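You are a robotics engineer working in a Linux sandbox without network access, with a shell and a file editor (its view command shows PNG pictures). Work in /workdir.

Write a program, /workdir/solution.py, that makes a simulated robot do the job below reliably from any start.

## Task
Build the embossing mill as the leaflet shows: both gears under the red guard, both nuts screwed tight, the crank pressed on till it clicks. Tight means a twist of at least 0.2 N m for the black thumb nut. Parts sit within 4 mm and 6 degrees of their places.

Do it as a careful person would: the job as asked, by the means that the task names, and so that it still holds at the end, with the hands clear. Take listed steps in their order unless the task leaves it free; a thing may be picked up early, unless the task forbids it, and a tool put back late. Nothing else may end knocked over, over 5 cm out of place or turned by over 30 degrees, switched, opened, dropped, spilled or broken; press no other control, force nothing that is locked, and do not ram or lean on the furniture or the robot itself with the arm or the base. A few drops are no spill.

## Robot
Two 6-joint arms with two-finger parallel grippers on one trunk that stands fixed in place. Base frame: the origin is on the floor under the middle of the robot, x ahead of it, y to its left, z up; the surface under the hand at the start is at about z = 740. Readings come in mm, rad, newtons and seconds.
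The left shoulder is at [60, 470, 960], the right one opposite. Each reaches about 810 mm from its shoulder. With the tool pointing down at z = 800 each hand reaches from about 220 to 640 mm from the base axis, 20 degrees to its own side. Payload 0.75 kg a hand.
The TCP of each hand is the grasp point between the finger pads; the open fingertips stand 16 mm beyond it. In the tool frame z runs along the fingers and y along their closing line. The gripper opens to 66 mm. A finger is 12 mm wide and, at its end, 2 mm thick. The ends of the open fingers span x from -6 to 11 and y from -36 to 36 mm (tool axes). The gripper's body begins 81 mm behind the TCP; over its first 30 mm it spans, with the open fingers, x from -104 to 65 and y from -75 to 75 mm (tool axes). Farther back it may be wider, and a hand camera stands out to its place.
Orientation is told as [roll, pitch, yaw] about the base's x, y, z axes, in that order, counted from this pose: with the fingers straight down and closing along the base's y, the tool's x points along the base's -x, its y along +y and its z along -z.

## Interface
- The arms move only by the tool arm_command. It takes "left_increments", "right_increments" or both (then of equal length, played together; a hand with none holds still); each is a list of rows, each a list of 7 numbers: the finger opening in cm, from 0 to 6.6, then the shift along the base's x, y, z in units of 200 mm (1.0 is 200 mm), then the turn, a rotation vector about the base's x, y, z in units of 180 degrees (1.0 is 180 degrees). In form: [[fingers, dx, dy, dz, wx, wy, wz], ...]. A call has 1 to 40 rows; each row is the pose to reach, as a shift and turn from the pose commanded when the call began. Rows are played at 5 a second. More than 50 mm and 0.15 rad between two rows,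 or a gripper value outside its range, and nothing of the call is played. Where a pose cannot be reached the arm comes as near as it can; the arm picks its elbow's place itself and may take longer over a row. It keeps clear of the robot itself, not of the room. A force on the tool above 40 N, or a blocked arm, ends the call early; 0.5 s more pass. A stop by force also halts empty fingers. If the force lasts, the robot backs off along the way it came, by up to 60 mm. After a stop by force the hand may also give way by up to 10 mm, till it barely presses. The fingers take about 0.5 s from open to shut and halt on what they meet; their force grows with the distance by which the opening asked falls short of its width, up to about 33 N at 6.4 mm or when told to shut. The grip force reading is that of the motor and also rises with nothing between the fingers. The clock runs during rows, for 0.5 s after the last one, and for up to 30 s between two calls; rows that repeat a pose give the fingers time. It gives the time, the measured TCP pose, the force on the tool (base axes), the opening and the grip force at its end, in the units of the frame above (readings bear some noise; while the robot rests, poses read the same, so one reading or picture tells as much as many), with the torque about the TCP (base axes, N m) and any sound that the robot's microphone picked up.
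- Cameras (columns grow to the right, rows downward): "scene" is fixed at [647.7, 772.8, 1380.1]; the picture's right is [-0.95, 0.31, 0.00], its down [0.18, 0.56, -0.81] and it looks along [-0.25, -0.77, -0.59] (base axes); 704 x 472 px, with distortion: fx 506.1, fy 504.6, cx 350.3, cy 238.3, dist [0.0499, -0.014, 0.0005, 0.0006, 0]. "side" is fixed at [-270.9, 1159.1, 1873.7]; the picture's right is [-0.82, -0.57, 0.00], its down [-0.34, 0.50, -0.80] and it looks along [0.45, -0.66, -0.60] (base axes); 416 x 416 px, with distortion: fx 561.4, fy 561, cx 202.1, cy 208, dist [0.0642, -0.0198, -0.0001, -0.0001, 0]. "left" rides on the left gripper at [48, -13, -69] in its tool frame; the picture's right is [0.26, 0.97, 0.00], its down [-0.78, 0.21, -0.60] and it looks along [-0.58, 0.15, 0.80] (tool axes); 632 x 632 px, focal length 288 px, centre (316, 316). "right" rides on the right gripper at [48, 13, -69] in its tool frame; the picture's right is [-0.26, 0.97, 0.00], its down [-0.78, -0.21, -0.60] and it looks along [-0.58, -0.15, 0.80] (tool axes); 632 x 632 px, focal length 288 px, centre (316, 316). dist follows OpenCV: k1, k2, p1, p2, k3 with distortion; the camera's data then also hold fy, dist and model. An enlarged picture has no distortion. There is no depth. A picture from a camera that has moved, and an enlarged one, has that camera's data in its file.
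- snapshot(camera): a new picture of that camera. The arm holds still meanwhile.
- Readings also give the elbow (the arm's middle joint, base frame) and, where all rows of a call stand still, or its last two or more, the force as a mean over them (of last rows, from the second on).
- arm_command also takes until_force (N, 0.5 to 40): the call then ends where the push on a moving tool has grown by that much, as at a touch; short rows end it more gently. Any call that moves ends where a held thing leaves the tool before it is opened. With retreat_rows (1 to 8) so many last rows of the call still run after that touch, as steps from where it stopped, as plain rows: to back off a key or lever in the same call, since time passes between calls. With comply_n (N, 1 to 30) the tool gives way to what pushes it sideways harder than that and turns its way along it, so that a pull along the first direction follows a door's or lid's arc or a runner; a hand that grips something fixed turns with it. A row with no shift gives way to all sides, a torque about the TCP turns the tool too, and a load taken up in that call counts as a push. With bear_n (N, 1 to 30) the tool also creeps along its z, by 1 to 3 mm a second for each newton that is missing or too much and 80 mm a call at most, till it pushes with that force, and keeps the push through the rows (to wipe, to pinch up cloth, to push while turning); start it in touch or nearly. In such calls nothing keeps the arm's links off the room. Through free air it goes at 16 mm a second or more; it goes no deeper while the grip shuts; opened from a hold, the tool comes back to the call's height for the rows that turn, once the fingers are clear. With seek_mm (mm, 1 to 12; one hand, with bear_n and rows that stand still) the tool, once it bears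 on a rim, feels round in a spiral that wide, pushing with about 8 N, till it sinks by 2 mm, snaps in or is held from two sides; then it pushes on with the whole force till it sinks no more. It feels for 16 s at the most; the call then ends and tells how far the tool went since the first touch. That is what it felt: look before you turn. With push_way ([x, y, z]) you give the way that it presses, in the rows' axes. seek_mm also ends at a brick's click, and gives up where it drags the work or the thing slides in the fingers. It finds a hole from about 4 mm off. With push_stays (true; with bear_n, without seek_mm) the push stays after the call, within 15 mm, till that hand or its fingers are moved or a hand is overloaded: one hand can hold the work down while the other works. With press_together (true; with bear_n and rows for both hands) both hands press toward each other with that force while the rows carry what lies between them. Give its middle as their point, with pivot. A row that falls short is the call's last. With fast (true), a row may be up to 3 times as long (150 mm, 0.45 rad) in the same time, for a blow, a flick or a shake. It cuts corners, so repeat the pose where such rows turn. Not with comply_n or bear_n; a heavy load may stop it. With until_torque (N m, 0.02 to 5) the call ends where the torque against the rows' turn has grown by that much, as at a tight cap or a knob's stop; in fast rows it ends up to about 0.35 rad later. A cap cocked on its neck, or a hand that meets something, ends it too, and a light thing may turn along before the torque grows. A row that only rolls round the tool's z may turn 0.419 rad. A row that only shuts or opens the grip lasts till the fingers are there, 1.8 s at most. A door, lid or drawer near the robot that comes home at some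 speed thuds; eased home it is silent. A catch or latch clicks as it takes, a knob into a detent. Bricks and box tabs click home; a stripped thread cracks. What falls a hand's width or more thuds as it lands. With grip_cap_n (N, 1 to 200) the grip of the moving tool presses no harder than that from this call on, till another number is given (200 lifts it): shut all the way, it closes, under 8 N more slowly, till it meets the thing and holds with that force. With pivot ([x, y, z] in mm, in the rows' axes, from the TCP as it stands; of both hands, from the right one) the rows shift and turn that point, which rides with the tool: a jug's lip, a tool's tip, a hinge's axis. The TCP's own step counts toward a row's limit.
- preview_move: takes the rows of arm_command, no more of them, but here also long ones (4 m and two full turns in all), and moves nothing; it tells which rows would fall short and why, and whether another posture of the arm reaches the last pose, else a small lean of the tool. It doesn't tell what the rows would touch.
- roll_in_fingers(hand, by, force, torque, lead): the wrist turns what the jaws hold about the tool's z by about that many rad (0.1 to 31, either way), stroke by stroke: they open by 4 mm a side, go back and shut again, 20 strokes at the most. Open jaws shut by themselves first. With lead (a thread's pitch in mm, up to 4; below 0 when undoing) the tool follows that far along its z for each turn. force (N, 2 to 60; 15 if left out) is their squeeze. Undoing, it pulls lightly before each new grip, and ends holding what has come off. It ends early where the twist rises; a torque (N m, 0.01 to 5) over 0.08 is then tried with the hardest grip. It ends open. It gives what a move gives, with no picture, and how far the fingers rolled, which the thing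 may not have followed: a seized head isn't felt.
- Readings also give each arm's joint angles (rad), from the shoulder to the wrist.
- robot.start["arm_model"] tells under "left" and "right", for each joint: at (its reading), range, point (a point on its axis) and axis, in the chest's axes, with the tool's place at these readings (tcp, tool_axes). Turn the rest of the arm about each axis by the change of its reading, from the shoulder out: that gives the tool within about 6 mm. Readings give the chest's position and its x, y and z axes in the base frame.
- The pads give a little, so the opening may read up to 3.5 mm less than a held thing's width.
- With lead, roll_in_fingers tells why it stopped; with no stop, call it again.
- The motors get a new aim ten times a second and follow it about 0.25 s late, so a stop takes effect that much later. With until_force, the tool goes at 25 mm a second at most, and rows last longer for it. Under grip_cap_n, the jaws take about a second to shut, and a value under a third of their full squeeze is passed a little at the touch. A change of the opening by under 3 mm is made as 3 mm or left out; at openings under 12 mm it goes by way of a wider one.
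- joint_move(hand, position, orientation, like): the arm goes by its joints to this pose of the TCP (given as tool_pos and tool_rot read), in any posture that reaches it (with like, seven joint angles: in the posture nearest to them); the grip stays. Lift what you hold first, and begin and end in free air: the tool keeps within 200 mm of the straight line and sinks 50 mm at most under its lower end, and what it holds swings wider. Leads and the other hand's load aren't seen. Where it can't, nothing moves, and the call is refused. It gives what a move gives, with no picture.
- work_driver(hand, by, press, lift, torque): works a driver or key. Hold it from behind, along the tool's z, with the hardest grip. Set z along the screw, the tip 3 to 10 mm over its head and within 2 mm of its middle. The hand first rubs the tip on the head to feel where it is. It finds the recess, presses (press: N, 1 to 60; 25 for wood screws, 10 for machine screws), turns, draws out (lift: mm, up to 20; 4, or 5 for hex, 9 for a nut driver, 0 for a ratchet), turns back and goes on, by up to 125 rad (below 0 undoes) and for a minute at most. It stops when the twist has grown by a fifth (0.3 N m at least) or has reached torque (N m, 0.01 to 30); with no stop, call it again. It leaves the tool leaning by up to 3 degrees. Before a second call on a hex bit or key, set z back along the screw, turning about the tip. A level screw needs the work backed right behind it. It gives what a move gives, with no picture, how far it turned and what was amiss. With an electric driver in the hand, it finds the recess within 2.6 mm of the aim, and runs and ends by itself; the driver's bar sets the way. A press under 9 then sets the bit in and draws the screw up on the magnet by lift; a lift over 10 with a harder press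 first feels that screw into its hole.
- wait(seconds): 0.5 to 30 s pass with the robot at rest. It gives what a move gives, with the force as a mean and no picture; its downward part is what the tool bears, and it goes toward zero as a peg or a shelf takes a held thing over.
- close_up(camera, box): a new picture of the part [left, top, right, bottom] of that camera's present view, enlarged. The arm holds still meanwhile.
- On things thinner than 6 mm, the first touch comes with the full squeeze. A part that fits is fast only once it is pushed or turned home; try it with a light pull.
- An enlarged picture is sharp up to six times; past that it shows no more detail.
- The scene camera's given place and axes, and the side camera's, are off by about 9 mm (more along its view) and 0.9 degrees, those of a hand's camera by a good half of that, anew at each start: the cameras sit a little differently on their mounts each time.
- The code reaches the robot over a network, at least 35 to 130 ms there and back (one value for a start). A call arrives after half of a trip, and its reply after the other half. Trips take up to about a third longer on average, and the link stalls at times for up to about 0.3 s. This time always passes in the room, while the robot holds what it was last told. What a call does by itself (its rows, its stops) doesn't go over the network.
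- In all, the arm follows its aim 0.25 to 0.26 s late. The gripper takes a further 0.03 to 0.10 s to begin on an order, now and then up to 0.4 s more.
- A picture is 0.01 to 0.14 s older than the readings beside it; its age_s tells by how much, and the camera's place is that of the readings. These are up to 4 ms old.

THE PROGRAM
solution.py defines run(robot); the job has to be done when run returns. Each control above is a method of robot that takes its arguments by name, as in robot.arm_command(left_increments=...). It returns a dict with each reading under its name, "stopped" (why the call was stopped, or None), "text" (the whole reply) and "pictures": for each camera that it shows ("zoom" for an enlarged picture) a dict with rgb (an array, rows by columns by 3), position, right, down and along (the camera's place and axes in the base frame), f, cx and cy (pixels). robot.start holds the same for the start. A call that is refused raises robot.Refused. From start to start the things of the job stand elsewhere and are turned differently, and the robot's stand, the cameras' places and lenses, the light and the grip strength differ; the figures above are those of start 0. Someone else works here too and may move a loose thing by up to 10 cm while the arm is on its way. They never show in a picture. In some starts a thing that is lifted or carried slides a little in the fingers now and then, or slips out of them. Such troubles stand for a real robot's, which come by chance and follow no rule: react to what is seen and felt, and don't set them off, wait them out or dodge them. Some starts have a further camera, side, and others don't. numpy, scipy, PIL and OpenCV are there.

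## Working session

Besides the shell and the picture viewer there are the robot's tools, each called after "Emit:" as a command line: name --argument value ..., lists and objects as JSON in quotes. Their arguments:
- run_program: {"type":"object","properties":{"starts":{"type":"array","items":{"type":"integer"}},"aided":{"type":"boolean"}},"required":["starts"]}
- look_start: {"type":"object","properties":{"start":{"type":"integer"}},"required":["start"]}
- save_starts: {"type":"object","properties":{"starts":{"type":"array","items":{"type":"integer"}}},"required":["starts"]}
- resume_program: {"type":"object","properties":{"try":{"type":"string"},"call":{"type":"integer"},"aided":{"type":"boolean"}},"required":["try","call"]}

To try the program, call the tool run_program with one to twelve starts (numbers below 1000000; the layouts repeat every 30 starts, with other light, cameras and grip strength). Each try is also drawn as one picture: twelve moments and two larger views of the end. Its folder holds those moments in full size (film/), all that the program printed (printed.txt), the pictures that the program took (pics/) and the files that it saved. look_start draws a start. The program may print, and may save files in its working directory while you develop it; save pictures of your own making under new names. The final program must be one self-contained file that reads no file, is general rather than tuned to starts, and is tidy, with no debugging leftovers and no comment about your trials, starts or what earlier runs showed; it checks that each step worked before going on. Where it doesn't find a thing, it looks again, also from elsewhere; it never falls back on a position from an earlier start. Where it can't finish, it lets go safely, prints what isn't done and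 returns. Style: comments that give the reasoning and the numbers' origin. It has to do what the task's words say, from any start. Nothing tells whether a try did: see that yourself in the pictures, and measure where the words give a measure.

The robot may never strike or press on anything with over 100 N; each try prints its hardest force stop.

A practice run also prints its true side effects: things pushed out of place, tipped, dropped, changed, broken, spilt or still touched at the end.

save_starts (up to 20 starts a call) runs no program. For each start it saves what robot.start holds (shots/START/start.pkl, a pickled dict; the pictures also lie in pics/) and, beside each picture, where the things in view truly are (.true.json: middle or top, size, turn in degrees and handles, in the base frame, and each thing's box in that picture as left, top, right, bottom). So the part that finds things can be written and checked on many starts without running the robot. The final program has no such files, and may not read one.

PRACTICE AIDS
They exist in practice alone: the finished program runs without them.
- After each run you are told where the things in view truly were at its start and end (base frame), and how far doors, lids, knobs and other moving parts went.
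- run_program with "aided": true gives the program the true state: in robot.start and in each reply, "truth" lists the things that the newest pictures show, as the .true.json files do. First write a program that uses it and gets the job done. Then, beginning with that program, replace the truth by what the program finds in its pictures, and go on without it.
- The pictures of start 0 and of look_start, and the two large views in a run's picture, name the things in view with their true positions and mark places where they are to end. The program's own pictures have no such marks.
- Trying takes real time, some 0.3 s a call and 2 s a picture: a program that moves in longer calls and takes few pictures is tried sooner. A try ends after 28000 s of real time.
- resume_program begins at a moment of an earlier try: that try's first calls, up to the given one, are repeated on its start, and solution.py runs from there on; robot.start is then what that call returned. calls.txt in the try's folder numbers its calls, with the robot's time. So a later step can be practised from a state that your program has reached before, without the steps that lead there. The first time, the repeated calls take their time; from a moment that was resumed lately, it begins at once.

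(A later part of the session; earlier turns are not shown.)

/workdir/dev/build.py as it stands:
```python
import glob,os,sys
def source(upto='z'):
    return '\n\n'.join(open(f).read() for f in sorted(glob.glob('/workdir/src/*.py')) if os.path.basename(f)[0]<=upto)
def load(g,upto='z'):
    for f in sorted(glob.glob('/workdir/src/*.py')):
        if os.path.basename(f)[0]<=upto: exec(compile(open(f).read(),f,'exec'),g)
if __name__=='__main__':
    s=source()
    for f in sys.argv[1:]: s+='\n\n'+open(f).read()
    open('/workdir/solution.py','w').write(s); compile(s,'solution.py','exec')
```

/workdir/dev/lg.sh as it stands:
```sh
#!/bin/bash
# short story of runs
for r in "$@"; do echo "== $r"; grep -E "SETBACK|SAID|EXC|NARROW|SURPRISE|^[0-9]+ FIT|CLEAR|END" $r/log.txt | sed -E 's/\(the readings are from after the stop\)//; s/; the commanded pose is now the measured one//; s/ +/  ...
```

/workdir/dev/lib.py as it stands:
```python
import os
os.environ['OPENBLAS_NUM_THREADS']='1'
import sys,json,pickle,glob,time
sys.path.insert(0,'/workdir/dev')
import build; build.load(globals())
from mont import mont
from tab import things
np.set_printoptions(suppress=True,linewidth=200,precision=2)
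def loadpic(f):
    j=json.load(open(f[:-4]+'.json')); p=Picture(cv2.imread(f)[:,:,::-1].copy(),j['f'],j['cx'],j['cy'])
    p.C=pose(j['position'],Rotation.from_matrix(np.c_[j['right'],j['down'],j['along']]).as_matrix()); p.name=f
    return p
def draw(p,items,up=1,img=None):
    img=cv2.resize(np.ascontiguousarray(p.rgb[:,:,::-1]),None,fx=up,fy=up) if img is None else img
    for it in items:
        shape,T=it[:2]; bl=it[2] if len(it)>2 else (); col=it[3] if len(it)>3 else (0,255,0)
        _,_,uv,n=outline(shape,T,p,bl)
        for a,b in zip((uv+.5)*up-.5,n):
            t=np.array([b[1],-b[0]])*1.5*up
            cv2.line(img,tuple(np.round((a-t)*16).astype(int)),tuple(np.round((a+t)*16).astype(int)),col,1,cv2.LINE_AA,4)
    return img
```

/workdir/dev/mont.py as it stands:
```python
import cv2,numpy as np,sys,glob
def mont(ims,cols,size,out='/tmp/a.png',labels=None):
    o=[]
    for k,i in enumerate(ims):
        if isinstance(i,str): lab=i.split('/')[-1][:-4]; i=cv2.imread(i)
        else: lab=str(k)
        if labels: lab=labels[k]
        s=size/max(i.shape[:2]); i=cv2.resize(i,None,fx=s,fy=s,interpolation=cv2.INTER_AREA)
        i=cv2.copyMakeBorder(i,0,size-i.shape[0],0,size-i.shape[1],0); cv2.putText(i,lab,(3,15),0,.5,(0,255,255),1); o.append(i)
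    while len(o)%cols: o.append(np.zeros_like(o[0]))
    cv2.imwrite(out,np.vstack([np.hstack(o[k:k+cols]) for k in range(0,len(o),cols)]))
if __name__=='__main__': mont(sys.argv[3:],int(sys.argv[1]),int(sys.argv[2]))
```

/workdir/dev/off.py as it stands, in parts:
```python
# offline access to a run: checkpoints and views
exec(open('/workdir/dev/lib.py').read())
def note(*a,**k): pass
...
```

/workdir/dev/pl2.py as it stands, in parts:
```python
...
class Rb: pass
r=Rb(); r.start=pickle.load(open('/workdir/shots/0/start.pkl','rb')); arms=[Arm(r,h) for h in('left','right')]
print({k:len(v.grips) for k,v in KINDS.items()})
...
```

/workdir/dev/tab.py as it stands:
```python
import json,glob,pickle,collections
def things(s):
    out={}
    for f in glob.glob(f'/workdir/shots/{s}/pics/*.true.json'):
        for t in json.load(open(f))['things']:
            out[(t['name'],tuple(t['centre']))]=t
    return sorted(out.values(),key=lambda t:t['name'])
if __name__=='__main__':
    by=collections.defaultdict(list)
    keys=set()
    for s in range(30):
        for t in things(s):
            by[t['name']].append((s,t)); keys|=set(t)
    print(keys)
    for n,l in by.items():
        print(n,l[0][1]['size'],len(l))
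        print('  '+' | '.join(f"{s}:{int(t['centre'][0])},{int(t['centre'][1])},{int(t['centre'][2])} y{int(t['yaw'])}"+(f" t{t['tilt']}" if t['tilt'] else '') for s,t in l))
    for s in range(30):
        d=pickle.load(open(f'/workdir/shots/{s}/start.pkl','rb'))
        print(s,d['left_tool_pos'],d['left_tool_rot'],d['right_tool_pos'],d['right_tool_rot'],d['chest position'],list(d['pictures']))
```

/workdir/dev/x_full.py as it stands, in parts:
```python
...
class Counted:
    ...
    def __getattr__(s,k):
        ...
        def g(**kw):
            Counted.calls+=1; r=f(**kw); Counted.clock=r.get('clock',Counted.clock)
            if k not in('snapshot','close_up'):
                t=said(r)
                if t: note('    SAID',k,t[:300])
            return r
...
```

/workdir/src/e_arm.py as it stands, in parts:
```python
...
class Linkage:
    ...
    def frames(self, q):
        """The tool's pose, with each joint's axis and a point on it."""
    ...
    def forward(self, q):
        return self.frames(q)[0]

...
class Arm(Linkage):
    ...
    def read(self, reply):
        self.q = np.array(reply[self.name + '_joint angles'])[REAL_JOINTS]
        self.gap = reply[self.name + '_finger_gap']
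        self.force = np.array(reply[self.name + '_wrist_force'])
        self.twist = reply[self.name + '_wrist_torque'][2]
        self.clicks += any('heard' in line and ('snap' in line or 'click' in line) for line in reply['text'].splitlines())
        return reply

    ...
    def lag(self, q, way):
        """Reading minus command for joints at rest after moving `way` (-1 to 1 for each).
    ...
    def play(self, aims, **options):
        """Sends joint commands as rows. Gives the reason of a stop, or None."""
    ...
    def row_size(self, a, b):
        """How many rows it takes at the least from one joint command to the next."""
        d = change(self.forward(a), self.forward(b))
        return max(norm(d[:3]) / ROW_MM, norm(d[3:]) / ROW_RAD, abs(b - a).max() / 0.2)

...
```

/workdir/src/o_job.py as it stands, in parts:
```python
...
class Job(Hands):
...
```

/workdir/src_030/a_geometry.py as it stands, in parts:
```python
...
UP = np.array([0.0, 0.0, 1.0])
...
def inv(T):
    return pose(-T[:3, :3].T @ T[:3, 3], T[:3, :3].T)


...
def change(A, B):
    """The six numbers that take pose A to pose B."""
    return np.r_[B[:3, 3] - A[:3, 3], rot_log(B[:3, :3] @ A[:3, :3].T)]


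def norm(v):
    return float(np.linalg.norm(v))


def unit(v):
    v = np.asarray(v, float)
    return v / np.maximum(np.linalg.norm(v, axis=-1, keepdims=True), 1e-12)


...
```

```bash
cd /workdir; for s in 131 132; do echo == $s; grep -h "pull \|pulled\|PLACE\|crept\|SETB" runs/032_start$s/log.txt | sed 's/stopped in row/ROW/; s/: the force on.*//' | cut -c1-150 | head -32; done; grep -n "stopped\|SAID" runs/032_start131/log.txt | head -3 | cut -c1-500
```

```text
== 131
111 PLACE [ 547.6  -12.1 -108.3] 308.66 
111 pull right [44.0  0.0] [-9.7 -2.6] 14 14 47.8 22.5 
120   pulled [-42.6 -11.0   2.2] [-20.7 -13.9  -0.2] 48.4 [ 508.1  -29.2 -121.0] ROW 3 (right hand)
125 PLACE [ 543.0  -14.2 -110.7] 312.72 
125 pull right [44.0  0.0] [-9.7 -2.6] 13 13 47.8 22.5 
132   pulled [-43.9 -13.7  -9.8] [-20.9 -16.0   0.2] 48.7 [ 503.0  -31.3 -123.0] ROW 3 (right hand)
137 PLACE [ 537.9  -16.7 -113.3] 317.09 
137 pull right [44.0  0.0] [-9.7 -2.6] 12 12 47.8 22.5 
144   pulled [-42.2 -13.2  -7.0] [-19.7 -14.4   0.2] 48.4 [ 497.5  -34.0 -125.1] ROW 4 (right hand)
149 PLACE [ 532.1  -18.9 -116.2] 321.99 
149 pull left [44.0  0.0] [-9.7 -2.6] 12 12 13.4 33.75 
158   pulled [-44.3 -11.0   0.1] [-11.9  21.0  -0.1] 13.9 [ 487.8  -36.3 -123.7] ROW 4 (left hand)
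163 PLACE [ 531.1  -17.9 -117.0] 323.41 
163 pull left [44.0  0.0] [-9.7 -2.6] 12 12 13.4 33.75 
170   pulled [-49.4  -8.7  -9.8] [-9.6 17.6 -0.5] 13.9 [ 486.5  -35.7 -124.2] ROW 4 (left hand)
175 PLACE [ 530.6  -18.1 -117.2] 323.86 
175 pull right [44.0  0.0] [-9.7 -2.6] 11 11 47.8 22.5 
184   pulled [-38.2  -9.6   3.2] [-13.9  -9.8   0.5] 48.4 [ 489.6  -35.5 -128.3] ROW 4 (right hand)
189 PLACE [ 523.6  -20.0 -120.4] 328.23 
189 pull left [44.0  0.0] [-9.7 -2.6] 7 7 13.4 33.75 
198   pulled [-45.3 -10.6  -1.7] [-0.5  3.2  0.4] 13.9 [ 477.9  -37.0 -126.8] ROW 4 (left hand)
203 PLACE [ 522.6  -19.8 -120.6] 328.16 
203 pull right [44.0  0.0] [-9.7 -2.6] 12 12 47.8 22.5 
212   pulled [-39.9 -11.3  -1.1] [-16.1 -11.7   0.5] 48.4 [ 480.7  -37.3 -131.1] ROW 4 (right hand)
217 PLACE [ 515.5  -22.1 -123.4] 331.2 
217 pull left [44.0  0.0] [-10.0   0.0] 8 8 13.4 33.75 
225   pulled [-46.1   1.1   0.6] [-12.2  18.6   0.4] 13.9 [ 469.3  -28.7 -132.6] ROW 4 (left hand)
230 PLACE [ 513.1  -22.0 -124.4] 332.35 
230 pull right [44.0  0.0] [-10.0   0.0] 8 8 47.8 11.25 
239   pulled [-42.4  -0.9  -1.2] [-16.1 -13.1  -0.3] 48.4 [ 470.5  -28.1 -136.9] ROW 4 (right hand)
244 PLACE [ 507.0  -22.5 -127.4] 336.82 
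244 pull left [44.0  0.0] [-9.7 -2.6] 9 9 13.4 33.75 
== 132
101 SETBACK it is not where it was  @slide_base>clear_away>pick>check_place
147 PLACE [ 631.1 -110.8    1.0] 668.98 
147 pull right [-44.0   0.0] [-8.7  5.0] 22 22 47.8 33.75 
155   pulled [-34.5  22.6  -1.0] [-6.3 -4.1  0.3] 48.6 [587.8 -90.4  -5.3] ROW 6 (right hand)
160 PLACE [ 622.6 -108.9   -1.4] 651.98 
160 pull right [-44.0   0.0] [-8.7  5.0] 22 22 47.8 22.5 
161 SETBACK the arm was stopped on its way  @slide_base><genexpr>>pull>travel
163 PLACE [ 622.6 -108.9   -1.4] 651.98 
163 pull right [-44.0   0.0] [-8.7  5.0] 22 22 47.8 22.5 
169   pulled [-41.2  24.6  -1.2] [-10.8  -7.9   1.2] 48.6 [578.8 -88.0  -7.3] ROW 4 (right hand)
174 PLACE [ 619.9 -107.8   -2.2] 646.23 
174 pull right [-44.0   0.0] [-8.7  5.0] 22 22 47.8 22.5 
181   pulled [-43.7  24.7 -11.7] [-10.2  -7.1  -0.1] 48.6 [576.1 -87.1  -7.9] ROW 5 (right hand)
186 PLACE [ 617.3 -106.5   -3.4] 639.3 
186 pull right [-44.0   0.0] [-8.7  5.0] 21 21 47.8 22.5 
193   pulled [-44.7  26.2 -10.0] [-12.2 -10.6   0.0] 48.6 [573.5 -85.6  -8.8] ROW 5 (right hand)
198 PLACE [ 616.1 -106.0   -3.9] 636.34 
198 pull right [-44.0   0.0] [-8.7  5.0] 21 21 47.8 22.5 
205   pulled [-37.9  22.7  -7.7] [-14.2 -10.7   0.1] 48.6 [572.2 -85.1  -9.2] ROW 6 (right hand)
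210 PLACE [ 609.7 -103.4   -5.9] 622.36 
210 pull right [-44.0   0.0] [-8.7  5.0] 15 15 47.8 22.5 
217   pulled [-40.5  24.6  -4.1] [-9.2 -7.9 -0.6] 48.6 [565.9 -82.1 -10.9] ROW 6 (right hand)
222 PLACE [ 606.3 -102.3   -7.1] 614.51 
222 pull right [-44.0   0.0] [-8.7  5.0] 20 20 47.8 22.5 
228   pulled [-36.1  22.2  -0.6] [-7.8 -5.1 -0.4] 48.6 [562.4 -80.9 -11.8] ROW 5 (right hand)
233 PLACE [600.6 -99.8  -8.9] 602.18 
233 pull right [-44.0   0.0] [-8.7  5.0] 13 13 13.4 22.5 
240   pulled [-42.7  23.1  -4.5] [-14.3  -6.0  -0.2] 13.9 [558.6 -83.0 -18.6] ROW 5 (right hand)
245 PLACE [ 599.2 -100.1   -9.5] 598.69 
245 pull right [-44.0   0.0] [-8.7  5.0] 19 19 13.4 22.5 
252   pulled [-44.1  21.6 -11.8] [-14.0  -7.4   0.4] 13.9 [557.3 -82.5 -19.1] ROW 5 (right hand)
257 PLACE [599.4 -99.0  -9.6] 598.21 
74:120     SAID arm_command stopped in row 3 (right hand): the force on the tool passed its limit at 40 N (the readings are from after the stop); the commanded pose is now the measured one 
75:120   pulled [-42.6 -11.0   2.2] [-20.7 -13.9  -0.2] 48.4 [ 508.1  -29.2 -121.0] stopped in row 3 (right hand): the force on the tool passed its limit at 40 N (the readings are from after the stop); the commanded pose is now the measured one 
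86:132     SAID arm_command stopped in row 3 (right hand): the force on the tool passed its limit at 40 N (the readings are from after the stop); the commanded pose is now the measured one 
```

```bash
cd /workdir; sed -i 's/Counted.calls+=1; r=f(\*\*kw);/Counted.calls+=1; r=f(**kw); Counted.last=r;/' dev/x_full.py; cat > dev/x_force.py <<'E'
FL=open('force.txt','w'); _follow=Arm.follow; NSEG=[0]
def follow(self,path,hold=2,fast=False,**o):
    if not self.resistance[:2].any(): return _follow(self,path,hold,fast,**o)
    lift=(0,5,0,10,-4)[NSEG[0]%5]; NSEG[0]+=1; self.resistance[2]=-lift
    at,way=self.q,np.zeros(6)
    for k,q in enumerate(path):
        moves=abs(q-at)>0.001; way,at=np.where(moves,np.sign(q-at),way),np.where(moves,q,at)
        aim=q-self.lag(q,way); before=self.aim; n=int(self.row_size(before,aim)*4)+1
        st=self.play([before+(aim-before)*(j+1)/n for j in range(n)]); r=Counted.last
        print(json.dumps(dict(seg=NSEG[0],k=k,arm=self.name,q=list(self.q),goal=list(q),aim=list(aim),way=list(way),res=list(self.resistance),F=r[self.name+'_wrist_force'],M=r[self.name+'_wrist_torque'],st=bool(st))),file=FL,flush=True)
        if st: break
    if NSEG[0]>=12: raise SystemExit_()
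    return st or self.play([path[-1]-self.lag(path[-1],0)])
class SystemExit_(Exception): pass
Arm.follow=follow
Job.assemble=lambda s:None
E
python3 dev/build.py dev/x_full.py dev/x_force.py; dev/lg.sh runs/032_start13[012] runs/032_start12[56] | grep surveyed | cut -c1-40; dev/lg.sh runs/032_start12[346] runs/032_start130 runs/032_start14[03]| grep -v "force on the tool"; grep -h "PLAN\|shoved\|GAVE" runs/032_start12[346]/log.txt runs/032_start143/log.txt | cut -c1-130
```

```text
surveyed:92@180 dragged:338@512 fguard:3
surveyed:93@192 cpu 125 MB 278
surveyed:94@157 cpu 94 MB 232
surveyed:140@242 cpu 145 MB 309
surveyed:88@158 dragged:334@500 fguard:3
== runs/032_start123
97 CLEAR spacer 2.0 left [310.0 360.0 755.5] 
   x5
213 SETBACK the arm was stopped on its way @slide_base><genexpr>>pull>travel
   x4
387 END 673.9 cpu 230 
surveyed:97@198 dragged:310@500 fguard:370@642 ftable:386@670 fbronze:386@670 fspacer:386@670 fwhite:386@670 fnut:386@670 cpu 230 MB 249
== runs/032_start124
156 NARROW 0.04 [11.864391326904297, 20.0] 
180  (left hand): the held thing left the tool 
180 SETBACK it slipped out of the fingers @one>bring>pick>see_held
257 SETBACK it is not where it was @one>bring>shove>find_again
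312 END 592.4 cpu 271 
surveyed:97@174 dragged:156@257 fguard:311@589 ftable:311@589 fbronze:311@589 fspacer:311@589 fwhite:311@589 fnut:311@589 cpu 271 MB 243
== runs/032_start126
88 CLEAR white 2.0 left [300.0 450.0 749.0] 
   x5
   x2
   x5
343 SETBACK the fingers did not close on it @one>bring>pick>close_on
   x2
358 SETBACK there is no room for the fingers @one>bring>pick
366 SETBACK it is not where it was @one>bring>pick>check_place
467 NARROW 0.28 [20.0, 19.17429992675781] 
491 END 762.4 cpu 219 
surveyed:88@158 dragged:334@500 fguard:334@500 ftable:474@732 fbronze:474@732 fspacer:490@759 fwhite:490@759 fnut:490@759 cpu 219 MB 278
== runs/032_start130
92 CLEAR spacer 2.0 left [270.0 220.0 755.5] 
   x10
322 SETBACK the arm was stopped on its way @slide_base><genexpr>>pull>travel
342 SETBACK it is not where it was @one>bring>pick>check_place
359 NARROW 21.24 [11.424760818481445, 20.0] 
359 SETBACK there is no clear way @one>bring>put_down>travel>route
375 NARROW 0.24 [20.0, 18.168681813949718] 
382 NARROW 0.37 [16.689318284538125, 20.0] 
383 END 585.8 cpu 186 
surveyed:92@180 dragged:338@512 fguard:338@512 ftable:382@581 fbronze:382@581 fspacer:382@581 fwhite:382@581 fnut:382@581 cpu 186 MB 254
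== runs/032_start140
94 CLEAR guard 2.02 left [325.0 205.0 749.4] 
113 CLEAR nut 2.0 left [320.0 400.0 747.0] 
117 SETBACK it is not where it was @slide_base>clear_away>pick>check_place
151 CLEAR nut 2.07 left [530.0 450.0 747.0] 
160 NARROW 11.98 [20.0, 0.6742910486340179] 
167 CLEAR bronze 2.52 left [290.0 450.0 746.9] 
167 NARROW 5.36 [4.525957081574234, 20.0] 
260 SETBACK it is not where it was @one>shove>find_again
298 END 477.2 cpu 153 
surveyed:94@170 dragged:238@376 fguard:238@376 ftable:238@376 fbronze:297@474 fspacer:297@474 fwhite:297@474 fnut:297@474 cpu 153 MB 230
== runs/032_start143
85 CLEAR spacer 2.01 left [300.0 370.0 755.5] 
   x2
   x2
299 END 464.6 cpu 140 
surveyed:85@163 dragged:282@437 fguard:298@462 ftable:298@462 fbronze:298@462 fspacer:298@462 fwhite:298@462 fnut:298@462 cpu 140 MB 235
310 PLAN guard 22.85 left SHOVE [669.0  80.2 743.4] [644.2  94.8 748.8] 
319 shoved [ 1.5 -1.0  8.5] [14.0 -8.8 -5.2] 
322 PLAN guard 18.78 left SHOVE [664.5  47.6 746.9] [624.1  65.5 749.5] 
328 shoved [-1.1  0.6 -2.5] [10.5 -7.0 -1.8] 
331 PLAN guard 17.04 left SHOVE [654.3  29.0 747.5] [605.3  41.3 749.7] 
337 shoved [-1.4 -0.6 -3.4] [ 5.1 -2.5 -1.1] 
340 PLAN guard 18.12 right SHOVE [646.3  15.2 740.9] [619.2  76.4 746.2] 
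349 shoved [-0.6  0.7  5.3] [-15.7 -11.5   1.9] 
354 PLAN guard 10.04 left False [640.5  30.8 746.8] [375.0 295.0 749.4] 
370 PLAN table 5.85 left False [683.1 271.1 772.4] [350.0 450.0 740.0] 
156 PLAN table 2.12 left False [578.0 240.3 774.4] [290.0 200.0 740.0] 
172 PLAN table 4.58 left False [723.5 290.9 757.3] [316.3 339.1 751.1] 
206 PLAN table 4.03 left False [714.9 296.6 758.7] [316.3 339.1 751.1] 
223 PLAN guard 26.64 left SHOVE [681.7 223.8 753.1] [713.3 206.1 753.5] 
229 shoved [ 1.0 -0.1  0.2] [-4.1  1.7  1.2] 
234 PLAN guard 29.02 left SHOVE [724.1 256.8 749.4] [706.0 265.0 749.6] 
241 shoved [ 0.5 -1.1 -1.5] [ 1.5  0.5 -0.3] 
244 PLAN guard 31.63 left SHOVE [750.7 298.0 749.8] [720.9 278.5 750.1] 
246 PLAN guard 15.39 left SHOVE [745.0 290.7 750.6] [715.3 311.1 750.4] 
252 shoved [0.8 0.2 0.2] [ 6.6 -1.8 -3.1] 
265 PLAN guard 33.63 left SHOVE [764.1 328.2 750.3] [724.9 277.5 750.2] 
271 shoved [ 1.1 -1.3  0.8] [-14.2   2.1  -0.7] 
274 PLAN guard 32.99 left SHOVE [766.8 318.3 750.4] [725.7 269.5 751.9] 
281 shoved [ 0.0 -0.9  0.5] [-12.2   1.4   0.2] 
284 PLAN guard 33.09 left SHOVE [769.8 304.3 750.4] [726.3 258.3 755.3] 
290 shoved [-1.3  0.1 -4.4] [-15.6   2.9   1.4] 
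293 PLAN guard 35.95 left SHOVE [774.0 290.6 750.3] [731.3 244.6 755.4] 
299 shoved [-0.2 -0.6 -2.3] [-1.6  1.2 -1.0] 
302 PLAN guard 44.74 left SHOVE [777.2 277.0 750.4] [746.5 230.8 755.6] 
308 shoved [ 0.6  2.8 -1.6] [ 4.5 -1.0 -2.9] 
311 GAVEUP guard it is not where it was 
334 PLAN table 8.16 left False [715.4 275.4 757.2] [290.0 338.5 751.1] 
346 PLAN table 8.78 left False [715.8 274.5 760.3] [340.0 161.5 751.1] 
356 PLAN table 11.07 left False [719.4 265.4 763.0] [290.0 338.5 751.1] 
360 PLAN table 2.2 left False [581.0 273.3 775.3] [340.0 190.0 740.0] 
434 PLAN guard 2.43 left False [620.0 201.2 795.2] [290.0 240.0 740.0] 
450 PLAN table 7.66 left SHOVE [727.7 254.9 760.0] [686.6 291.8 751.1] 
456 shoved [-0.6  3.3 -5.2] [-6.0  0.9  0.8] 
459 PLAN table 8.51 left False [722.2 268.8 751.1] [283.7 339.1 751.1] 
474 PLAN spacer 7.17 [635.4 121.3 745.1] 
282 PLAN guard 5.08 left False [731.6 327.1 766.2] [350.0 450.0 740.0] 
```

```bash
cd /workdir; cat > dev/resume.json <<'E'
{}
E
grep -h "^[0-9]* see\|PLAN guard\|shoved" runs/032_start124/log.txt | awk '$1>=223 && $1<275' | cut -c1-160
```

```text
223 see table 0.66 229 [-1.3  1.5 -1.7] [ 0.2  0.0 -0.1] [316.9 339.7 749.2] #37
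223 PLAN guard 26.64 left SHOVE [681.7 223.8 753.1] [713.3 206.1 753.5] 
225 see guard 0.93 174 [ 2.1 -2.1  0.9] [-0.0 -0.2  0.5] [663.5 176.5 753.9] #38
229 shoved [ 1.0 -0.1  0.2] [-4.1  1.7  1.2] 
232 see guard 0.29 204 [-17.0   5.2   0.9] [  2.9  -3.9 -15.9] [698.0 209.2 755.4] #39
234 see guard 0.92 218 [-5.9  5.5 -5.0] [ -0.1 -10.1 -35.9] [709.1 209.6 749.5] #40
234 PLAN guard 29.02 left SHOVE [724.1 256.8 749.4] [706.0 265.0 749.6] 
236 see guard 0.95 176 [ 1.3 -2.2  0.7] [ 0.1 -0.2  0.0] [710.4 207.4 750.2] #41
241 shoved [ 0.5 -1.1 -1.5] [ 1.5  0.5 -0.3] 
244 see guard 0.51 216 [13.7 -4.4 -0.3] [-0.4 -0.0 14.1] [720.9 258.5 750.1] #42
244 PLAN guard 31.63 left SHOVE [750.7 298.0 749.8] [720.9 278.5 750.1] 
246 see guard 0.93 199 [-5.6 -7.4  0.3] [ 0.5 -0.2  0.3] [715.3 251.1 750.4] #43
246 PLAN guard 15.39 left SHOVE [745.0 290.7 750.6] [715.3 311.1 750.4] 
248 see guard 0.95 216 [-0.0  0.0  0.3] [ 0.0 -0.0  0.0] [715.3 251.2 750.7] #44
252 shoved [0.8 0.2 0.2] [ 6.6 -1.8 -3.1] 
255 see guard 0.23 216 [ 9.2 -8.6 -1.9] [ 7.1 -8.9 26.1] [724.5 302.6 748.8] #45
257 see guard 0.14 222 [-4.7  7.9 -1.4] [-10.4  -3.7   8.9] [710.6 319.1 749.3] #46
265 PLAN guard 33.63 left SHOVE [764.1 328.2 750.3] [724.9 277.5 750.2] 
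267 see guard 0.84 217 [0.2 0.2 0.5] [ 0.0  0.3 -0.0] [725.9 297.2 750.7] #47
271 shoved [ 1.1 -1.3  0.8] [-14.2   2.1  -0.7] 
274 see guard 0.84 218 [ 2.3 10.7 -0.0] [ 0.0  0.2 -1.2] [727.3 288.4 750.5] #48
274 PLAN guard 32.99 left SHOVE [766.8 318.3 750.4] [725.7 269.5 751.9] 
```

Emit:
run_program --starts '[131,132,130,126]'

```text
start 131: the program ran to its end; ended at 354 s after 247 calls; force stops 0; side effects: none; picture: runs/033_start131/film.png
truly, at the start (base frame, mm): mill base middle [553.0, -4.0, 798.0], turned -108.0 degrees; bronze bearing middle [322.0, 133.0, 747.0], turned -94.0 degrees; bronze bearing middle [552.0, 156.0, 755.0], turned -127.0 degrees; black spacer bearing middle [450.0, 127.0, 760.0], turned -23.0 degrees; black spacer bearing middle [575.0, 343.0, 763.0], turned -124.0 degrees; white top bearing middle [435.0, 251.0, 757.0], turned 69.0 degrees; white top bearing middle [563.0, 415.0, 750.0], turned -55.0 degrees; plain steel roller middle [464.0, -258.0, 769.0], turned 172.0 degrees; engraved brass roller middle [529.0, -277.0, 769.0], turned 172.0 degrees; top plate middle [619.0, -270.0, 760.0], turned -98.0 degrees; feed table middle [673.0, 375.0, 778.0], turned 66.0 degrees; feed table middle [603.0, 246.0, 778.0], turned -163.0 degrees; gear guard middle [707.0, 235.0, 749.0], turned -109.0 degrees; black thumb nut middle [440.0, 206.0, 755.0], turned 105.0 degrees; black thumb nut middle [531.0, 240.0, 755.0], turned -81.0 degrees; crank middle [599.0, -400.0, 758.0], turned -8.0 degrees
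truly, at the end (base frame, mm): mill base middle [324.0, 42.0, 798.0], turned -83.0 degrees; bronze bearing middle [349.0, 207.0, 747.0], turned -94.0 degrees; bronze bearing middle [552.0, 156.0, 755.0], turned -127.0 degrees; black spacer bearing middle [450.0, 127.0, 760.0], turned -23.0 degrees; black spacer bearing middle [575.0, 343.0, 763.0], turned -124.0 degrees; white top bearing middle [435.0, 251.0, 757.0], turned 69.0 degrees; white top bearing middle [563.0, 415.0, 750.0], turned -55.0 degrees; plain steel roller middle [464.0, -258.0, 769.0], turned 172.0 degrees; engraved brass roller middle [529.0, -277.0, 769.0], turned 172.0 degrees; top plate middle [619.0, -270.0, 760.0], turned -98.0 degrees; feed table middle [673.0, 375.0, 778.0], turned 66.0 degrees; feed table middle [603.0, 246.0, 778.0], turned -163.0 degrees; gear guard middle [707.0, 235.0, 749.0], turned -109.0 degrees; black thumb nut middle [440.0, 206.0, 755.0], turned 105.0 degrees; black thumb nut middle [531.0, 240.0, 755.0], turned -81.0 degrees; crank middle [599.0, -400.0, 758.0], turned -8.0 degrees
The embossing mill is built.

start 132: the program ran to its end; ended at 417 s after 327 calls; force stops 1, the hardest at 40 N; side effects: mill base is still touched; picture: runs/033_start132/film.png
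truly, at the start (base frame, mm): mill base middle [619.0, -111.0, 798.0], turned 1.0 degrees; bronze bearing middle [461.0, 86.0, 755.0], turned 93.0 degrees; bronze bearing middle [605.0, 160.0, 755.0], turned -161.0 degrees; black spacer bearing middle [359.0, 109.0, 755.0], turned -13.0 degrees; black spacer bearing middle [568.0, 293.0, 763.0], turned -25.0 degrees; white top bearing middle [487.0, 251.0, 757.0], turned -6.0 degrees; white top bearing middle [544.0, 347.0, 756.0], turned 153.0 degrees; plain steel roller middle [484.0, -304.0, 769.0], turned 175.0 degrees; engraved brass roller middle [550.0, -319.0, 769.0], turned 175.0 degrees; top plate middle [638.0, -307.0, 760.0], turned -95.0 degrees; feed table middle [647.0, 380.0, 755.0], turned 0.0 degrees; feed table middle [763.0, 282.0, 755.0], turned -81.0 degrees; gear guard middle [573.0, 235.0, 797.0], turned 0.0 degrees; black thumb nut middle [414.0, 79.0, 747.0], turned 123.0 degrees; black thumb nut middle [629.0, 257.0, 755.0], turned -107.0 degrees; crank middle [626.0, -437.0, 758.0], turned -5.0 degrees
truly, at the end (base frame, mm): mill base middle [317.0, 7.0, 798.0], turned -89.0 degrees; bronze bearing middle [461.0, 86.0, 755.0], turned 93.0 degrees; bronze bearing middle [605.0, 160.0, 755.0], turned -161.0 degrees; black spacer bearing middle [456.0, 448.0, 755.0], turned 90.0 degrees; black spacer bearing middle [568.0, 293.0, 763.0], turned -25.0 degrees; white top bearing middle [487.0, 251.0, 757.0], turned -6.0 degrees; white top bearing middle [544.0, 347.0, 756.0], turned 153.0 degrees; plain steel roller middle [484.0, -304.0, 769.0], turned 175.0 degrees; engraved brass roller middle [550.0, -319.0, 769.0], turned 175.0 degrees; top plate middle [638.0, -307.0, 760.0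], turned -95.0 degrees; feed table middle [647.0, 380.0, 755.0], turned 0.0 degrees; feed table middle [763.0, 282.0, 755.0], turned -81.0 degrees; gear guard middle [573.0, 235.0, 797.0], turned 0.0 degrees; black thumb nut middle [348.0, 308.0, 747.0], turned 125.0 degrees; black thumb nut middle [629.0, 257.0, 755.0], turned -107.0 degrees; crank middle [626.0, -437.0, 758.0], turned -5.0 degrees
EXC

start 130: the program ran to its end; ended at 360 s after 295 calls; force stops 2, the hardest at 40 N; side effects: mill base is still touched; picture: runs/033_start130/film.png
truly, at the start (base frame, mm): mill base middle [562.0, -46.0, 798.0], turned 80.0 degrees; bronze bearing middle [419.0, 150.0, 755.0], turned 24.0 degrees; bronze bearing middle [553.0, 179.0, 755.0], turned -22.0 degrees; black spacer bearing middle [342.0, 135.0, 755.0], turned 34.0 degrees; black spacer bearing middle [564.0, 121.0, 760.0], turned 147.0 degrees; white top bearing middle [426.0, 234.0, 757.0], turned 22.0 degrees; white top bearing middle [542.0, 379.0, 757.0], turned 37.0 degrees; plain steel roller middle [471.0, -259.0, 769.0], turned 179.0 degrees; engraved brass roller middle [538.0, -269.0, 769.0], turned 179.0 degrees; top plate middle [626.0, -251.0, 760.0], turned -91.0 degrees; feed table middle [656.0, 442.0, 755.0], turned -173.0 degrees; feed table middle [669.0, 225.0, 778.0], turned -153.0 degrees; gear guard middle [515.0, 246.0, 797.0], turned 116.0 degrees; black thumb nut middle [364.0, 239.0, 747.0], turned 165.0 degrees; black thumb nut middle [573.0, 256.0, 755.0], turned -79.0 degrees; crank middle [623.0, -382.0, 758.0], turned -1.0 degrees
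truly, at the end (base frame, mm): mill base middle [303.0, -16.0, 798.0], turned -61.0 degrees; bronze bearing middle [419.0, 150.0, 755.0], turned 24.0 degrees; bronze bearing middle [553.0, 179.0, 755.0], turned -22.0 degrees; black spacer bearing middle [272.0, 218.0, 755.0], turned 45.0 degrees; black spacer bearing middle [564.0, 121.0, 760.0], turned 147.0 degrees; white top bearing middle [426.0, 234.0, 757.0], turned 22.0 degrees; white top bearing middle [542.0, 379.0, 757.0], turned 37.0 degrees; plain steel roller middle [471.0, -259.0, 769.0], turned 179.0 degrees; engraved brass roller middle [538.0, -269.0, 769.0], turned 179.0 degrees; top plate middle [626.0, -251.0, 760.0], turned -91.0 degrees; feed table middle [656.0, 442.0, 755.0], turned -173.0 degrees; feed table middle [669.0, 225.0, 778.0], turned -153.0 degrees; gear guard middle [515.0, 246.0, 797.0], turned 116.0 degrees; black thumb nut middle [364.0, 239.0, 747.0], turned 165.0 degrees; black thumb nut middle [573.0, 256.0, 755.0], turned -79.0 degrees; crank middle [623.0, -382.0, 758.0], turned -1.0 degrees
EXC

start 126: the program ran to its end; ended at 337 s after 258 calls; force stops 5, the hardest at 40 N; side effects: mill base is still touched; picture: runs/033_start126/film.png
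truly, at the start (base frame, mm): mill base middle [605.0, -41.0, 798.0], turned 99.0 degrees; bronze bearing middle [424.0, 162.0, 755.0], turned -40.0 degrees; bronze bearing middle [521.0, 150.0, 755.0], turned 103.0 degrees; black spacer bearing middle [457.0, 263.0, 763.0], turned 128.0 degrees; black spacer bearing middle [635.0, 116.0, 750.0], turned 87.0 degrees; white top bearing middle [322.0, 132.0, 749.0], turned -117.0 degrees; white top bearing middle [561.0, 212.0, 757.0], turned 176.0 degrees; plain steel roller middle [437.0, -302.0, 769.0], turned -170.0 degrees; engraved brass roller middle [504.0, -299.0, 769.0], turned -170.0 degrees; top plate middle [587.0, -265.0, 760.0], turned -80.0 degrees; feed table middle [719.0, 272.0, 760.0], turned -154.0 degrees; feed table middle [584.0, 270.0, 778.0], turned 176.0 degrees; gear guard middle [625.0, 197.0, 797.0], turned -27.0 degrees; black thumb nut middle [439.0, 328.0, 755.0], turned -80.0 degrees; black thumb nut middle [544.0, 386.0, 755.0], turned -16.0 degrees; crank middle [609.0, -394.0, 758.0], turned 10.0 degrees
truly, at the end (base frame, mm): mill base middle [375.0, -14.0, 798.0], turned 21.0 degrees; bronze bearing middle [424.0, 162.0, 755.0], turned -40.0 degrees; bronze bearing middle [521.0, 150.0, 755.0], turned 103.0 degrees; black spacer bearing middle [457.0, 263.0, 763.0], turned 128.0 degrees; black spacer bearing middle [635.0, 116.0, 750.0], turned 87.0 degrees; white top bearing middle [306.0, 447.0, 749.0], turned -90.0 degrees; white top bearing middle [561.0, 212.0, 757.0], turned 176.0 degrees; plain steel roller middle [437.0, -302.0, 769.0], turned -170.0 degrees; engraved brass roller middle [504.0, -299.0, 769.0], turned -170.0 degrees; top plate middle [587.0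, -265.0, 760.0], turned -80.0 degrees; feed table middle [719.0, 272.0, 760.0], turned -154.0 degrees; feed table middle [584.0, 270.0, 778.0], turned 176.0 degrees; gear guard middle [625.0, 197.0, 797.0], turned -27.0 degrees; black thumb nut middle [439.0, 328.0, 755.0], turned -80.0 degrees; black thumb nut middle [544.0, 386.0, 755.0], turned -16.0 degrees; crank middle [609.0, -394.0, 758.0], turned 10.0 degrees
EXC
```

```bash
cd /workdir; cat > /tmp/t.py <<'E'
exec(open('/workdir/dev/lib.py').read())
np.set_printoptions(suppress=True,linewidth=250,precision=1,floatmode='fixed')
class Rb: pass
r=Rb(); r.start=pickle.load(open('/workdir/shots/0/start.pkl','rb')); arms={h:Arm(r,h) for h in('left','right')}
A=[];B=[]
for s in (131,132,130,126):
    D=[json.loads(l) for l in open(f'runs/033_start{s}/force.txt')]
    for seg in sorted({d['seg'] for d in D}):
        S=[d for d in D if d['seg']==seg]; arm=arms[S[0]['arm']]
        T,ax,pt=arm.frames(np.array(S[0]['q'])); rad=unit((T[:3,3]-arm.shoulder)*(1,1,0)); tan=np.cross(UP,rad); M=np.array([rad,tan,UP])
        F=np.array([M@d['F'] for d in S]); res=M@S[0]['res']
        miss=np.array([M@change(arm.forward(np.array(d['goal'])),arm.forward(np.array(d['q'])))[:3] for d in S])
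        print(s,seg,arm.name[0],'r',int(norm((T[:3,3]-arm.shoulder)[:2])),'q2',round(S[0]['q'][2],1),'res',res,'n',len(S),'F med',np.median(F[1:] if len(F)>1 else F,0),'max',np.linalg.norm(F,axis=1).max().round(),'miss',np.median(miss,0),'ST' if S[-1]['st'] else '')
        for d in S:
            if d['st']: continue
            T,ax,pt=arm.frames(np.array(d['q'])); tau=(np.cross(T[:3,3]-pt,np.array(d['F'])/1000)*ax).sum(1)+ax@d['M']
            A.append(np.array(d['q'])-d['aim']); B.append(tau)
A,B=np.array(A),np.array(B)
for j in range(6):
    c=np.polyfit(A[:,j],B[:,j],1); print(j,c,(B[:,j]-np.polyval(c,A[:,j])).std().round(2),B[:,j].std().round(2))
E
python3 /tmp/t.py
```

```text
131 1 r r 626 q2 1.0 res [ 9.9 -4.8  0.0] n 10 F med [33.5 -6.8 -7.5] max 35.0 miss [ 3.1 -2.3  1.1] 
131 2 r r 587 q2 1.3 res [ 9.7 -5.2 -5.0] n 10 F med [ 30.5  -6.8 -12.3] max 35.0 miss [ 2.5 -2.4  3.1] 
131 3 l r 638 q2 1.0 res [9.3 5.9 0.0] n 10 F med [35.0  6.0 -8.0] max 39.0 miss [4.6 4.2 2.6] 
131 4 l r 601 q2 1.2 res [  9.1   6.2 -10.0] n 10 F med [ 30.2   5.1 -15.0] max 36.0 miss [4.8 0.6 3.4] 
131 5 r r 546 q2 1.1 res [ 7.2 -8.3  4.0] n 10 F med [ 28.2 -12.6   0.1] max 32.0 miss [ 2.0 -8.3  0.6] 
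131 6 l r 566 q2 1.2 res [8.7 6.8 0.0] n 10 F med [31.7  7.8 -5.5] max 34.0 miss [4.1 4.4 1.3] 
131 7 l r 532 q2 1.4 res [ 8.4  7.1 -5.0] n 10 F med [28.8  7.5 -9.0] max 33.0 miss [4.8 3.4 2.4] 
131 8 l r 514 q2 1.3 res [10.8  2.1  0.0] n 10 F med [34.7  2.8 -2.1] max 36.0 miss [5.3 1.0 0.9] 
132 1 r r 623 q2 1.1 res [ 4.8 -9.9  0.0] n 10 F med [ 21.9 -12.5  -4.1] max 30.0 miss [  0.0 -10.4   0.5] 
132 2 r r 604 q2 1.2 res [  4.4 -10.1  -5.0] n 10 F med [ 23.7 -11.3 -13.4] max 33.0 miss [-0.1 -8.0  2.1] 
132 3 r r 580 q2 1.0 res [  1.3 -10.9   0.0] n 10 F med [ 21.7 -17.6  -2.1] max 30.0 miss [  1.2 -13.0   0.9] 
132 4 r r 576 q2 1.1 res [  0.6 -11.0 -10.0] n 6 F med [ 25.3 -14.3 -14.1] max 38.0 miss [ 0.9 -8.5  2.0] 
132 5 r r 607 q2 1.2 res [ 8.9 -6.5  4.0] n 10 F med [ 25.9 -12.5   0.3] max 31.0 miss [  2.2 -11.2   0.1] 
132 6 r r 568 q2 1.4 res [ 8.7 -6.7  0.0] n 10 F med [21.5 -9.7 -1.8] max 26.0 miss [ 1.8 -6.7  0.6] 
132 7 r r 532 q2 1.6 res [ 8.4 -7.0 -5.0] n 10 F med [20.2 -7.3 -9.3] max 26.0 miss [ 1.6 -2.3  1.3] 
132 8 r r 521 q2 1.2 res [  3.2 -10.5   0.0] n 10 F med [ 19.7 -17.0  -5.4] max 29.0 miss [  0.6 -13.3   0.3] 
132 9 r r 508 q2 1.3 res [  2.6 -10.7 -10.0] n 10 F med [ 18.2 -14.0 -11.8] max 30.0 miss [ 0.4 -6.2  2.5] 
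132 10 r r 492 q2 1.4 res [ 7.1 -8.4  4.0] n 8 F med [ 22.3 -13.8   0.0] max 27.0 miss [ 2.1 -8.6 -1.2] 
132 11 r r 553 q2 1.3 res [ 8.4 -7.0  0.0] n 10 F med [30.2 -8.4 -6.0] max 33.0 miss [ 4.1 -2.9  0.9] 
132 12 l r 561 q2 1.2 res [11.0  0.1 -5.0] n 10 F med [33.4  0.7 -9.4] max 36.0 miss [ 3.3 -1.3  2.7] 
132 13 l r 495 q2 1.5 res [11.0 -0.3  0.0] n 1 F med [-0.7  2.1  5.3] max 6.0 miss [ -7.8 -25.1 -38.7] ST
130 1 r r 629 q2 0.9 res [ 6.6 -8.8  0.0] n 10 F med [ 27.3 -15.9  -3.3] max 34.0 miss [  2.6 -12.4  -0.1] 
130 2 r r 602 q2 1.2 res [ 6.3 -9.0 -5.0] n 10 F med [ 25.1 -13.6  -7.7] max 31.0 miss [ 2.4 -9.5  0.3] 
130 3 r r 578 q2 1.4 res [ 5.8 -9.3  0.0] n 10 F med [ 23.5 -13.0  -4.5] max 29.0 miss [ 2.5 -8.8  1.0] 
130 4 r r 557 q2 1.5 res [  5.2  -9.7 -10.0] n 10 F med [ 24.3 -10.1 -17.2] max 33.0 miss [ 2.6 -5.3  2.4] 
130 5 r r 539 q2 1.6 res [  4.5 -10.0   4.0] n 4 F med [ 14.6 -14.3  -4.0] max 24.0 miss [ 1.9 -8.1  3.6] 
130 6 l r 597 q2 1.2 res [11.0 -0.9  0.0] n 10 F med [35.1 -1.3 -8.5] max 37.0 miss [ 4.7 -0.4  0.3] 
130 7 l r 555 q2 1.5 res [11.0 -1.0 -5.0] n 10 F med [ 31.6   0.2 -11.8] max 34.0 miss [4.8 0.0 1.5] 
130 8 l r 537 q2 1.1 res [10.4 -3.7  0.0] n 8 F med [34.6 -6.4 -2.8] max 37.0 miss [ 2.8 -5.4  0.1] 
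130 9 l r 565 q2 1.1 res [ -0.7  11.0 -10.0] n 10 F med [-13.9  16.4   2.2] max 26.0 miss [ 1.8 15.3  2.5] 
130 10 l r 573 q2 1.1 res [-1.5 10.9  4.0] n 9 F med [-23.5  15.9   9.9] max 39.0 miss [-3.2 13.6  2.7] ST
130 11 r r 565 q2 1.3 res [10.1 -4.3  0.0] n 10 F med [27.4 -6.0 -1.2] max 31.0 miss [ 4.2 -2.5  0.9] 
130 12 r r 524 q2 1.5 res [10.0 -4.7 -5.0] n 10 F med [ 25.5  -5.2 -11.5] max 30.0 miss [ 3.9 -0.8  1.9] 
130 13 r r 469 q2 1.7 res [ 9.7 -5.2  0.0] n 1 F med [-2.7 -0.7  5.3] max 6.0 miss [ -9.9   9.6 -53.8] ST
126 1 r r 652 q2 1.0 res [10.3 -4.0  0.0] n 2 F med [-9.2 -1.0  0.1] max 31.0 miss [ 2.7 -2.0 -1.3] ST
126 2 r r 696 q2 0.9 res [ 6.0 -9.2 -5.0] n 3 F med [14.3 -3.4 -7.8] max 37.0 miss [ 7.1 -7.5  9.4] ST
126 3 r r 685 q2 0.8 res [ 5.8 -9.4  0.0] n 1 F med [-18.9  -3.5   0.0] max 19.0 miss [ 3.0 -3.2  5.8] ST
126 4 l r 681 q2 0.9 res [  8.4   7.1 -10.0] n 1 F med [-12.1  -3.6  -0.6] max 13.0 miss [0.8 0.9 0.1] ST
126 5 r r 642 q2 1.1 res [10.2 -4.1  4.0] n 10 F med [35.4 -3.2 -1.4] max 39.0 miss [ 0.8 -2.7 -3.4] 
126 6 r r 598 q2 1.3 res [10.1 -4.4  0.0] n 10 F med [31.2 -2.5 -7.1] max 35.0 miss [ 0.6 -0.9 -3.0] 
126 7 r r 555 q2 1.4 res [10.0 -4.7 -5.0] n 10 F med [30.4 -2.8 -8.7] max 35.0 miss [ 1.3  0.0 -2.0] 
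126 8 r r 531 q2 1.4 res [  1.1 -10.9   0.0] n 10 F med [ 16.9 -18.2  -0.4] max 26.0 miss [ -2.2 -12.1  -1.7] 
126 9 r r 529 q2 1.4 res [  0.2 -11.0 -10.0] n 10 F med [  8.0 -12.1  -7.8] max 34.0 miss [-3.5 -3.0 -0.5] 
126 10 r r 527 q2 1.4 res [ -0.7 -11.0   4.0] n 10 F med [-18.5 -18.1   6.3] max 34.0 miss [ -2.0 -13.5  -0.8] 
126 11 r r 529 q2 1.4 res [ -1.3 -10.9   0.0] n 10 F med [-23.8 -18.2   4.8] max 35.0 miss [ -2.9 -11.7  -1.9] 
126 12 r r 533 q2 1.3 res [ -2.0 -10.8  -5.0] n 2 F med [-22.1 -14.4   1.7] max 27.0 miss [-1.6 -4.3 -1.7] 
126 13 r r 523 q2 1.3 res [ -2.3 -10.8   0.0] n 1 F med [3.4 0.5 3.5] max 5.0 miss [ -2.9  10.9 -62.5] ST
0 [157.0   0.2] 0.84 3.24
1 [48.3 -2.5] 2.64 2.8
2 [362.8  -3.8] 2.26 4.74
3 [71.0 -0.3] 0.53 1.02
4 [210.9  -2.2] 2.34 3.03
5 [11.3  0.1] 0.1 0.21
```

```bash
cd /workdir; cat > /tmp/t.py <<'E'
exec(open('/workdir/dev/lib.py').read())
from scipy.optimize import least_squares
np.set_printoptions(suppress=True,linewidth=250,precision=1,floatmode='fixed')
class Rb: pass
r=Rb(); r.start=pickle.load(open('/workdir/shots/0/start.pkl','rb')); arms={h:Arm(r,h) for h in('left','right')}
R=[]
for s in (131,132,130,126):
    D=[json.loads(l) for l in open(f'runs/033_start{s}/force.txt')]
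    for seg in sorted({d['seg'] for d in D}):
        S=[d for d in D if d['seg']==seg]; arm=arms[S[0]['arm']]
        if seg==13: continue
        for d in S:
            T,ax,pt=arm.frames(np.array(d['goal'])); J=np.c_[np.cross(ax,T[:3,3]-pt)/1000,ax]  # tau = J@wrench
            G=np.linalg.inv(J)[:3]
            R.append((s,seg,d['k'],d['st'],G,np.array(d['way']),np.array(d['res']),np.array(d['F']),d['goal']))
def model(p,r):
    G,way,res=r[4:7]; lift=-res[2]
    tau=-way*np.r_[p[0],p[1]+p[7]*lift,p[2],0,p[3],0]+np.r_[0,p[8],p[9],0,p[10],0]
    return np.r_[unit(res[:2])*(p[4]-p[5]*lift),-p[6]*lift]+G@tau
fit=[r for r in R if not r[3] and r[2]>=2]
o=least_squares(lambda p:np.concatenate([model(p,r)-r[7] for r in fit]),np.ones(11),loss='soft_l1',f_scale=2)
print(o.x.round(2).tolist(),np.array([model(o.x,r)-r[7] for r in fit]).std(0))
e=np.array([norm(r[7])-norm(model(o.x,r)) for r in fit]); print(np.percentile(e,[5,25,50,75,95,99]))
for r in R:
    if r[3]: print(r[:3],norm(model(o.x,r)),model(o.x,r),r[5],np.array(r[8]))
E
python3 /tmp/t.py
```

```text
[-0.78, 3.5, 0.86, 0.2, 18.58, 0.24, 0.81, 0.08, -0.93, -0.22, -0.21] [3.3 3.3 2.5]
[-6.4 -2.5  0.4  2.4  4.4  7.1]
(130, 10, 8) 32.83913390595704 [ 0.6 31.5  9.2] [ 1.0  1.0 -1.0  1.0 -1.0 -1.0] [ 1.0  0.9  1.0 -0.1  1.1  0.4]
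(126, 1, 1) 35.79988284317175 [30.6 17.7 -5.6] [ 1.0 -1.0  1.0 -1.0  1.0  1.0] [ 0.7  1.0  1.0 -0.5  0.7  0.9]
(126, 2, 2) 33.89828894834929 [ 28.6  13.6 -12.1] [ 1.0 -1.0  1.0 -1.0 -1.0  1.0] [ 0.9  1.1  1.0 -1.2  0.7  1.6]
(126, 3, 0) 35.45379515396879 [31.7 14.6 -6.2] [ 1.0 -1.0  1.0 -1.0 -1.0  1.0] [ 0.9  1.1  0.9 -0.8  0.7 -2.0]
(126, 4, 0) 43.69420116611165 [ 38.0 -15.1 -15.4] [ 1.0 -1.0  1.0  1.0 -1.0 -1.0] [0.6 1.1 0.9 0.9 0.7 1.8]
```

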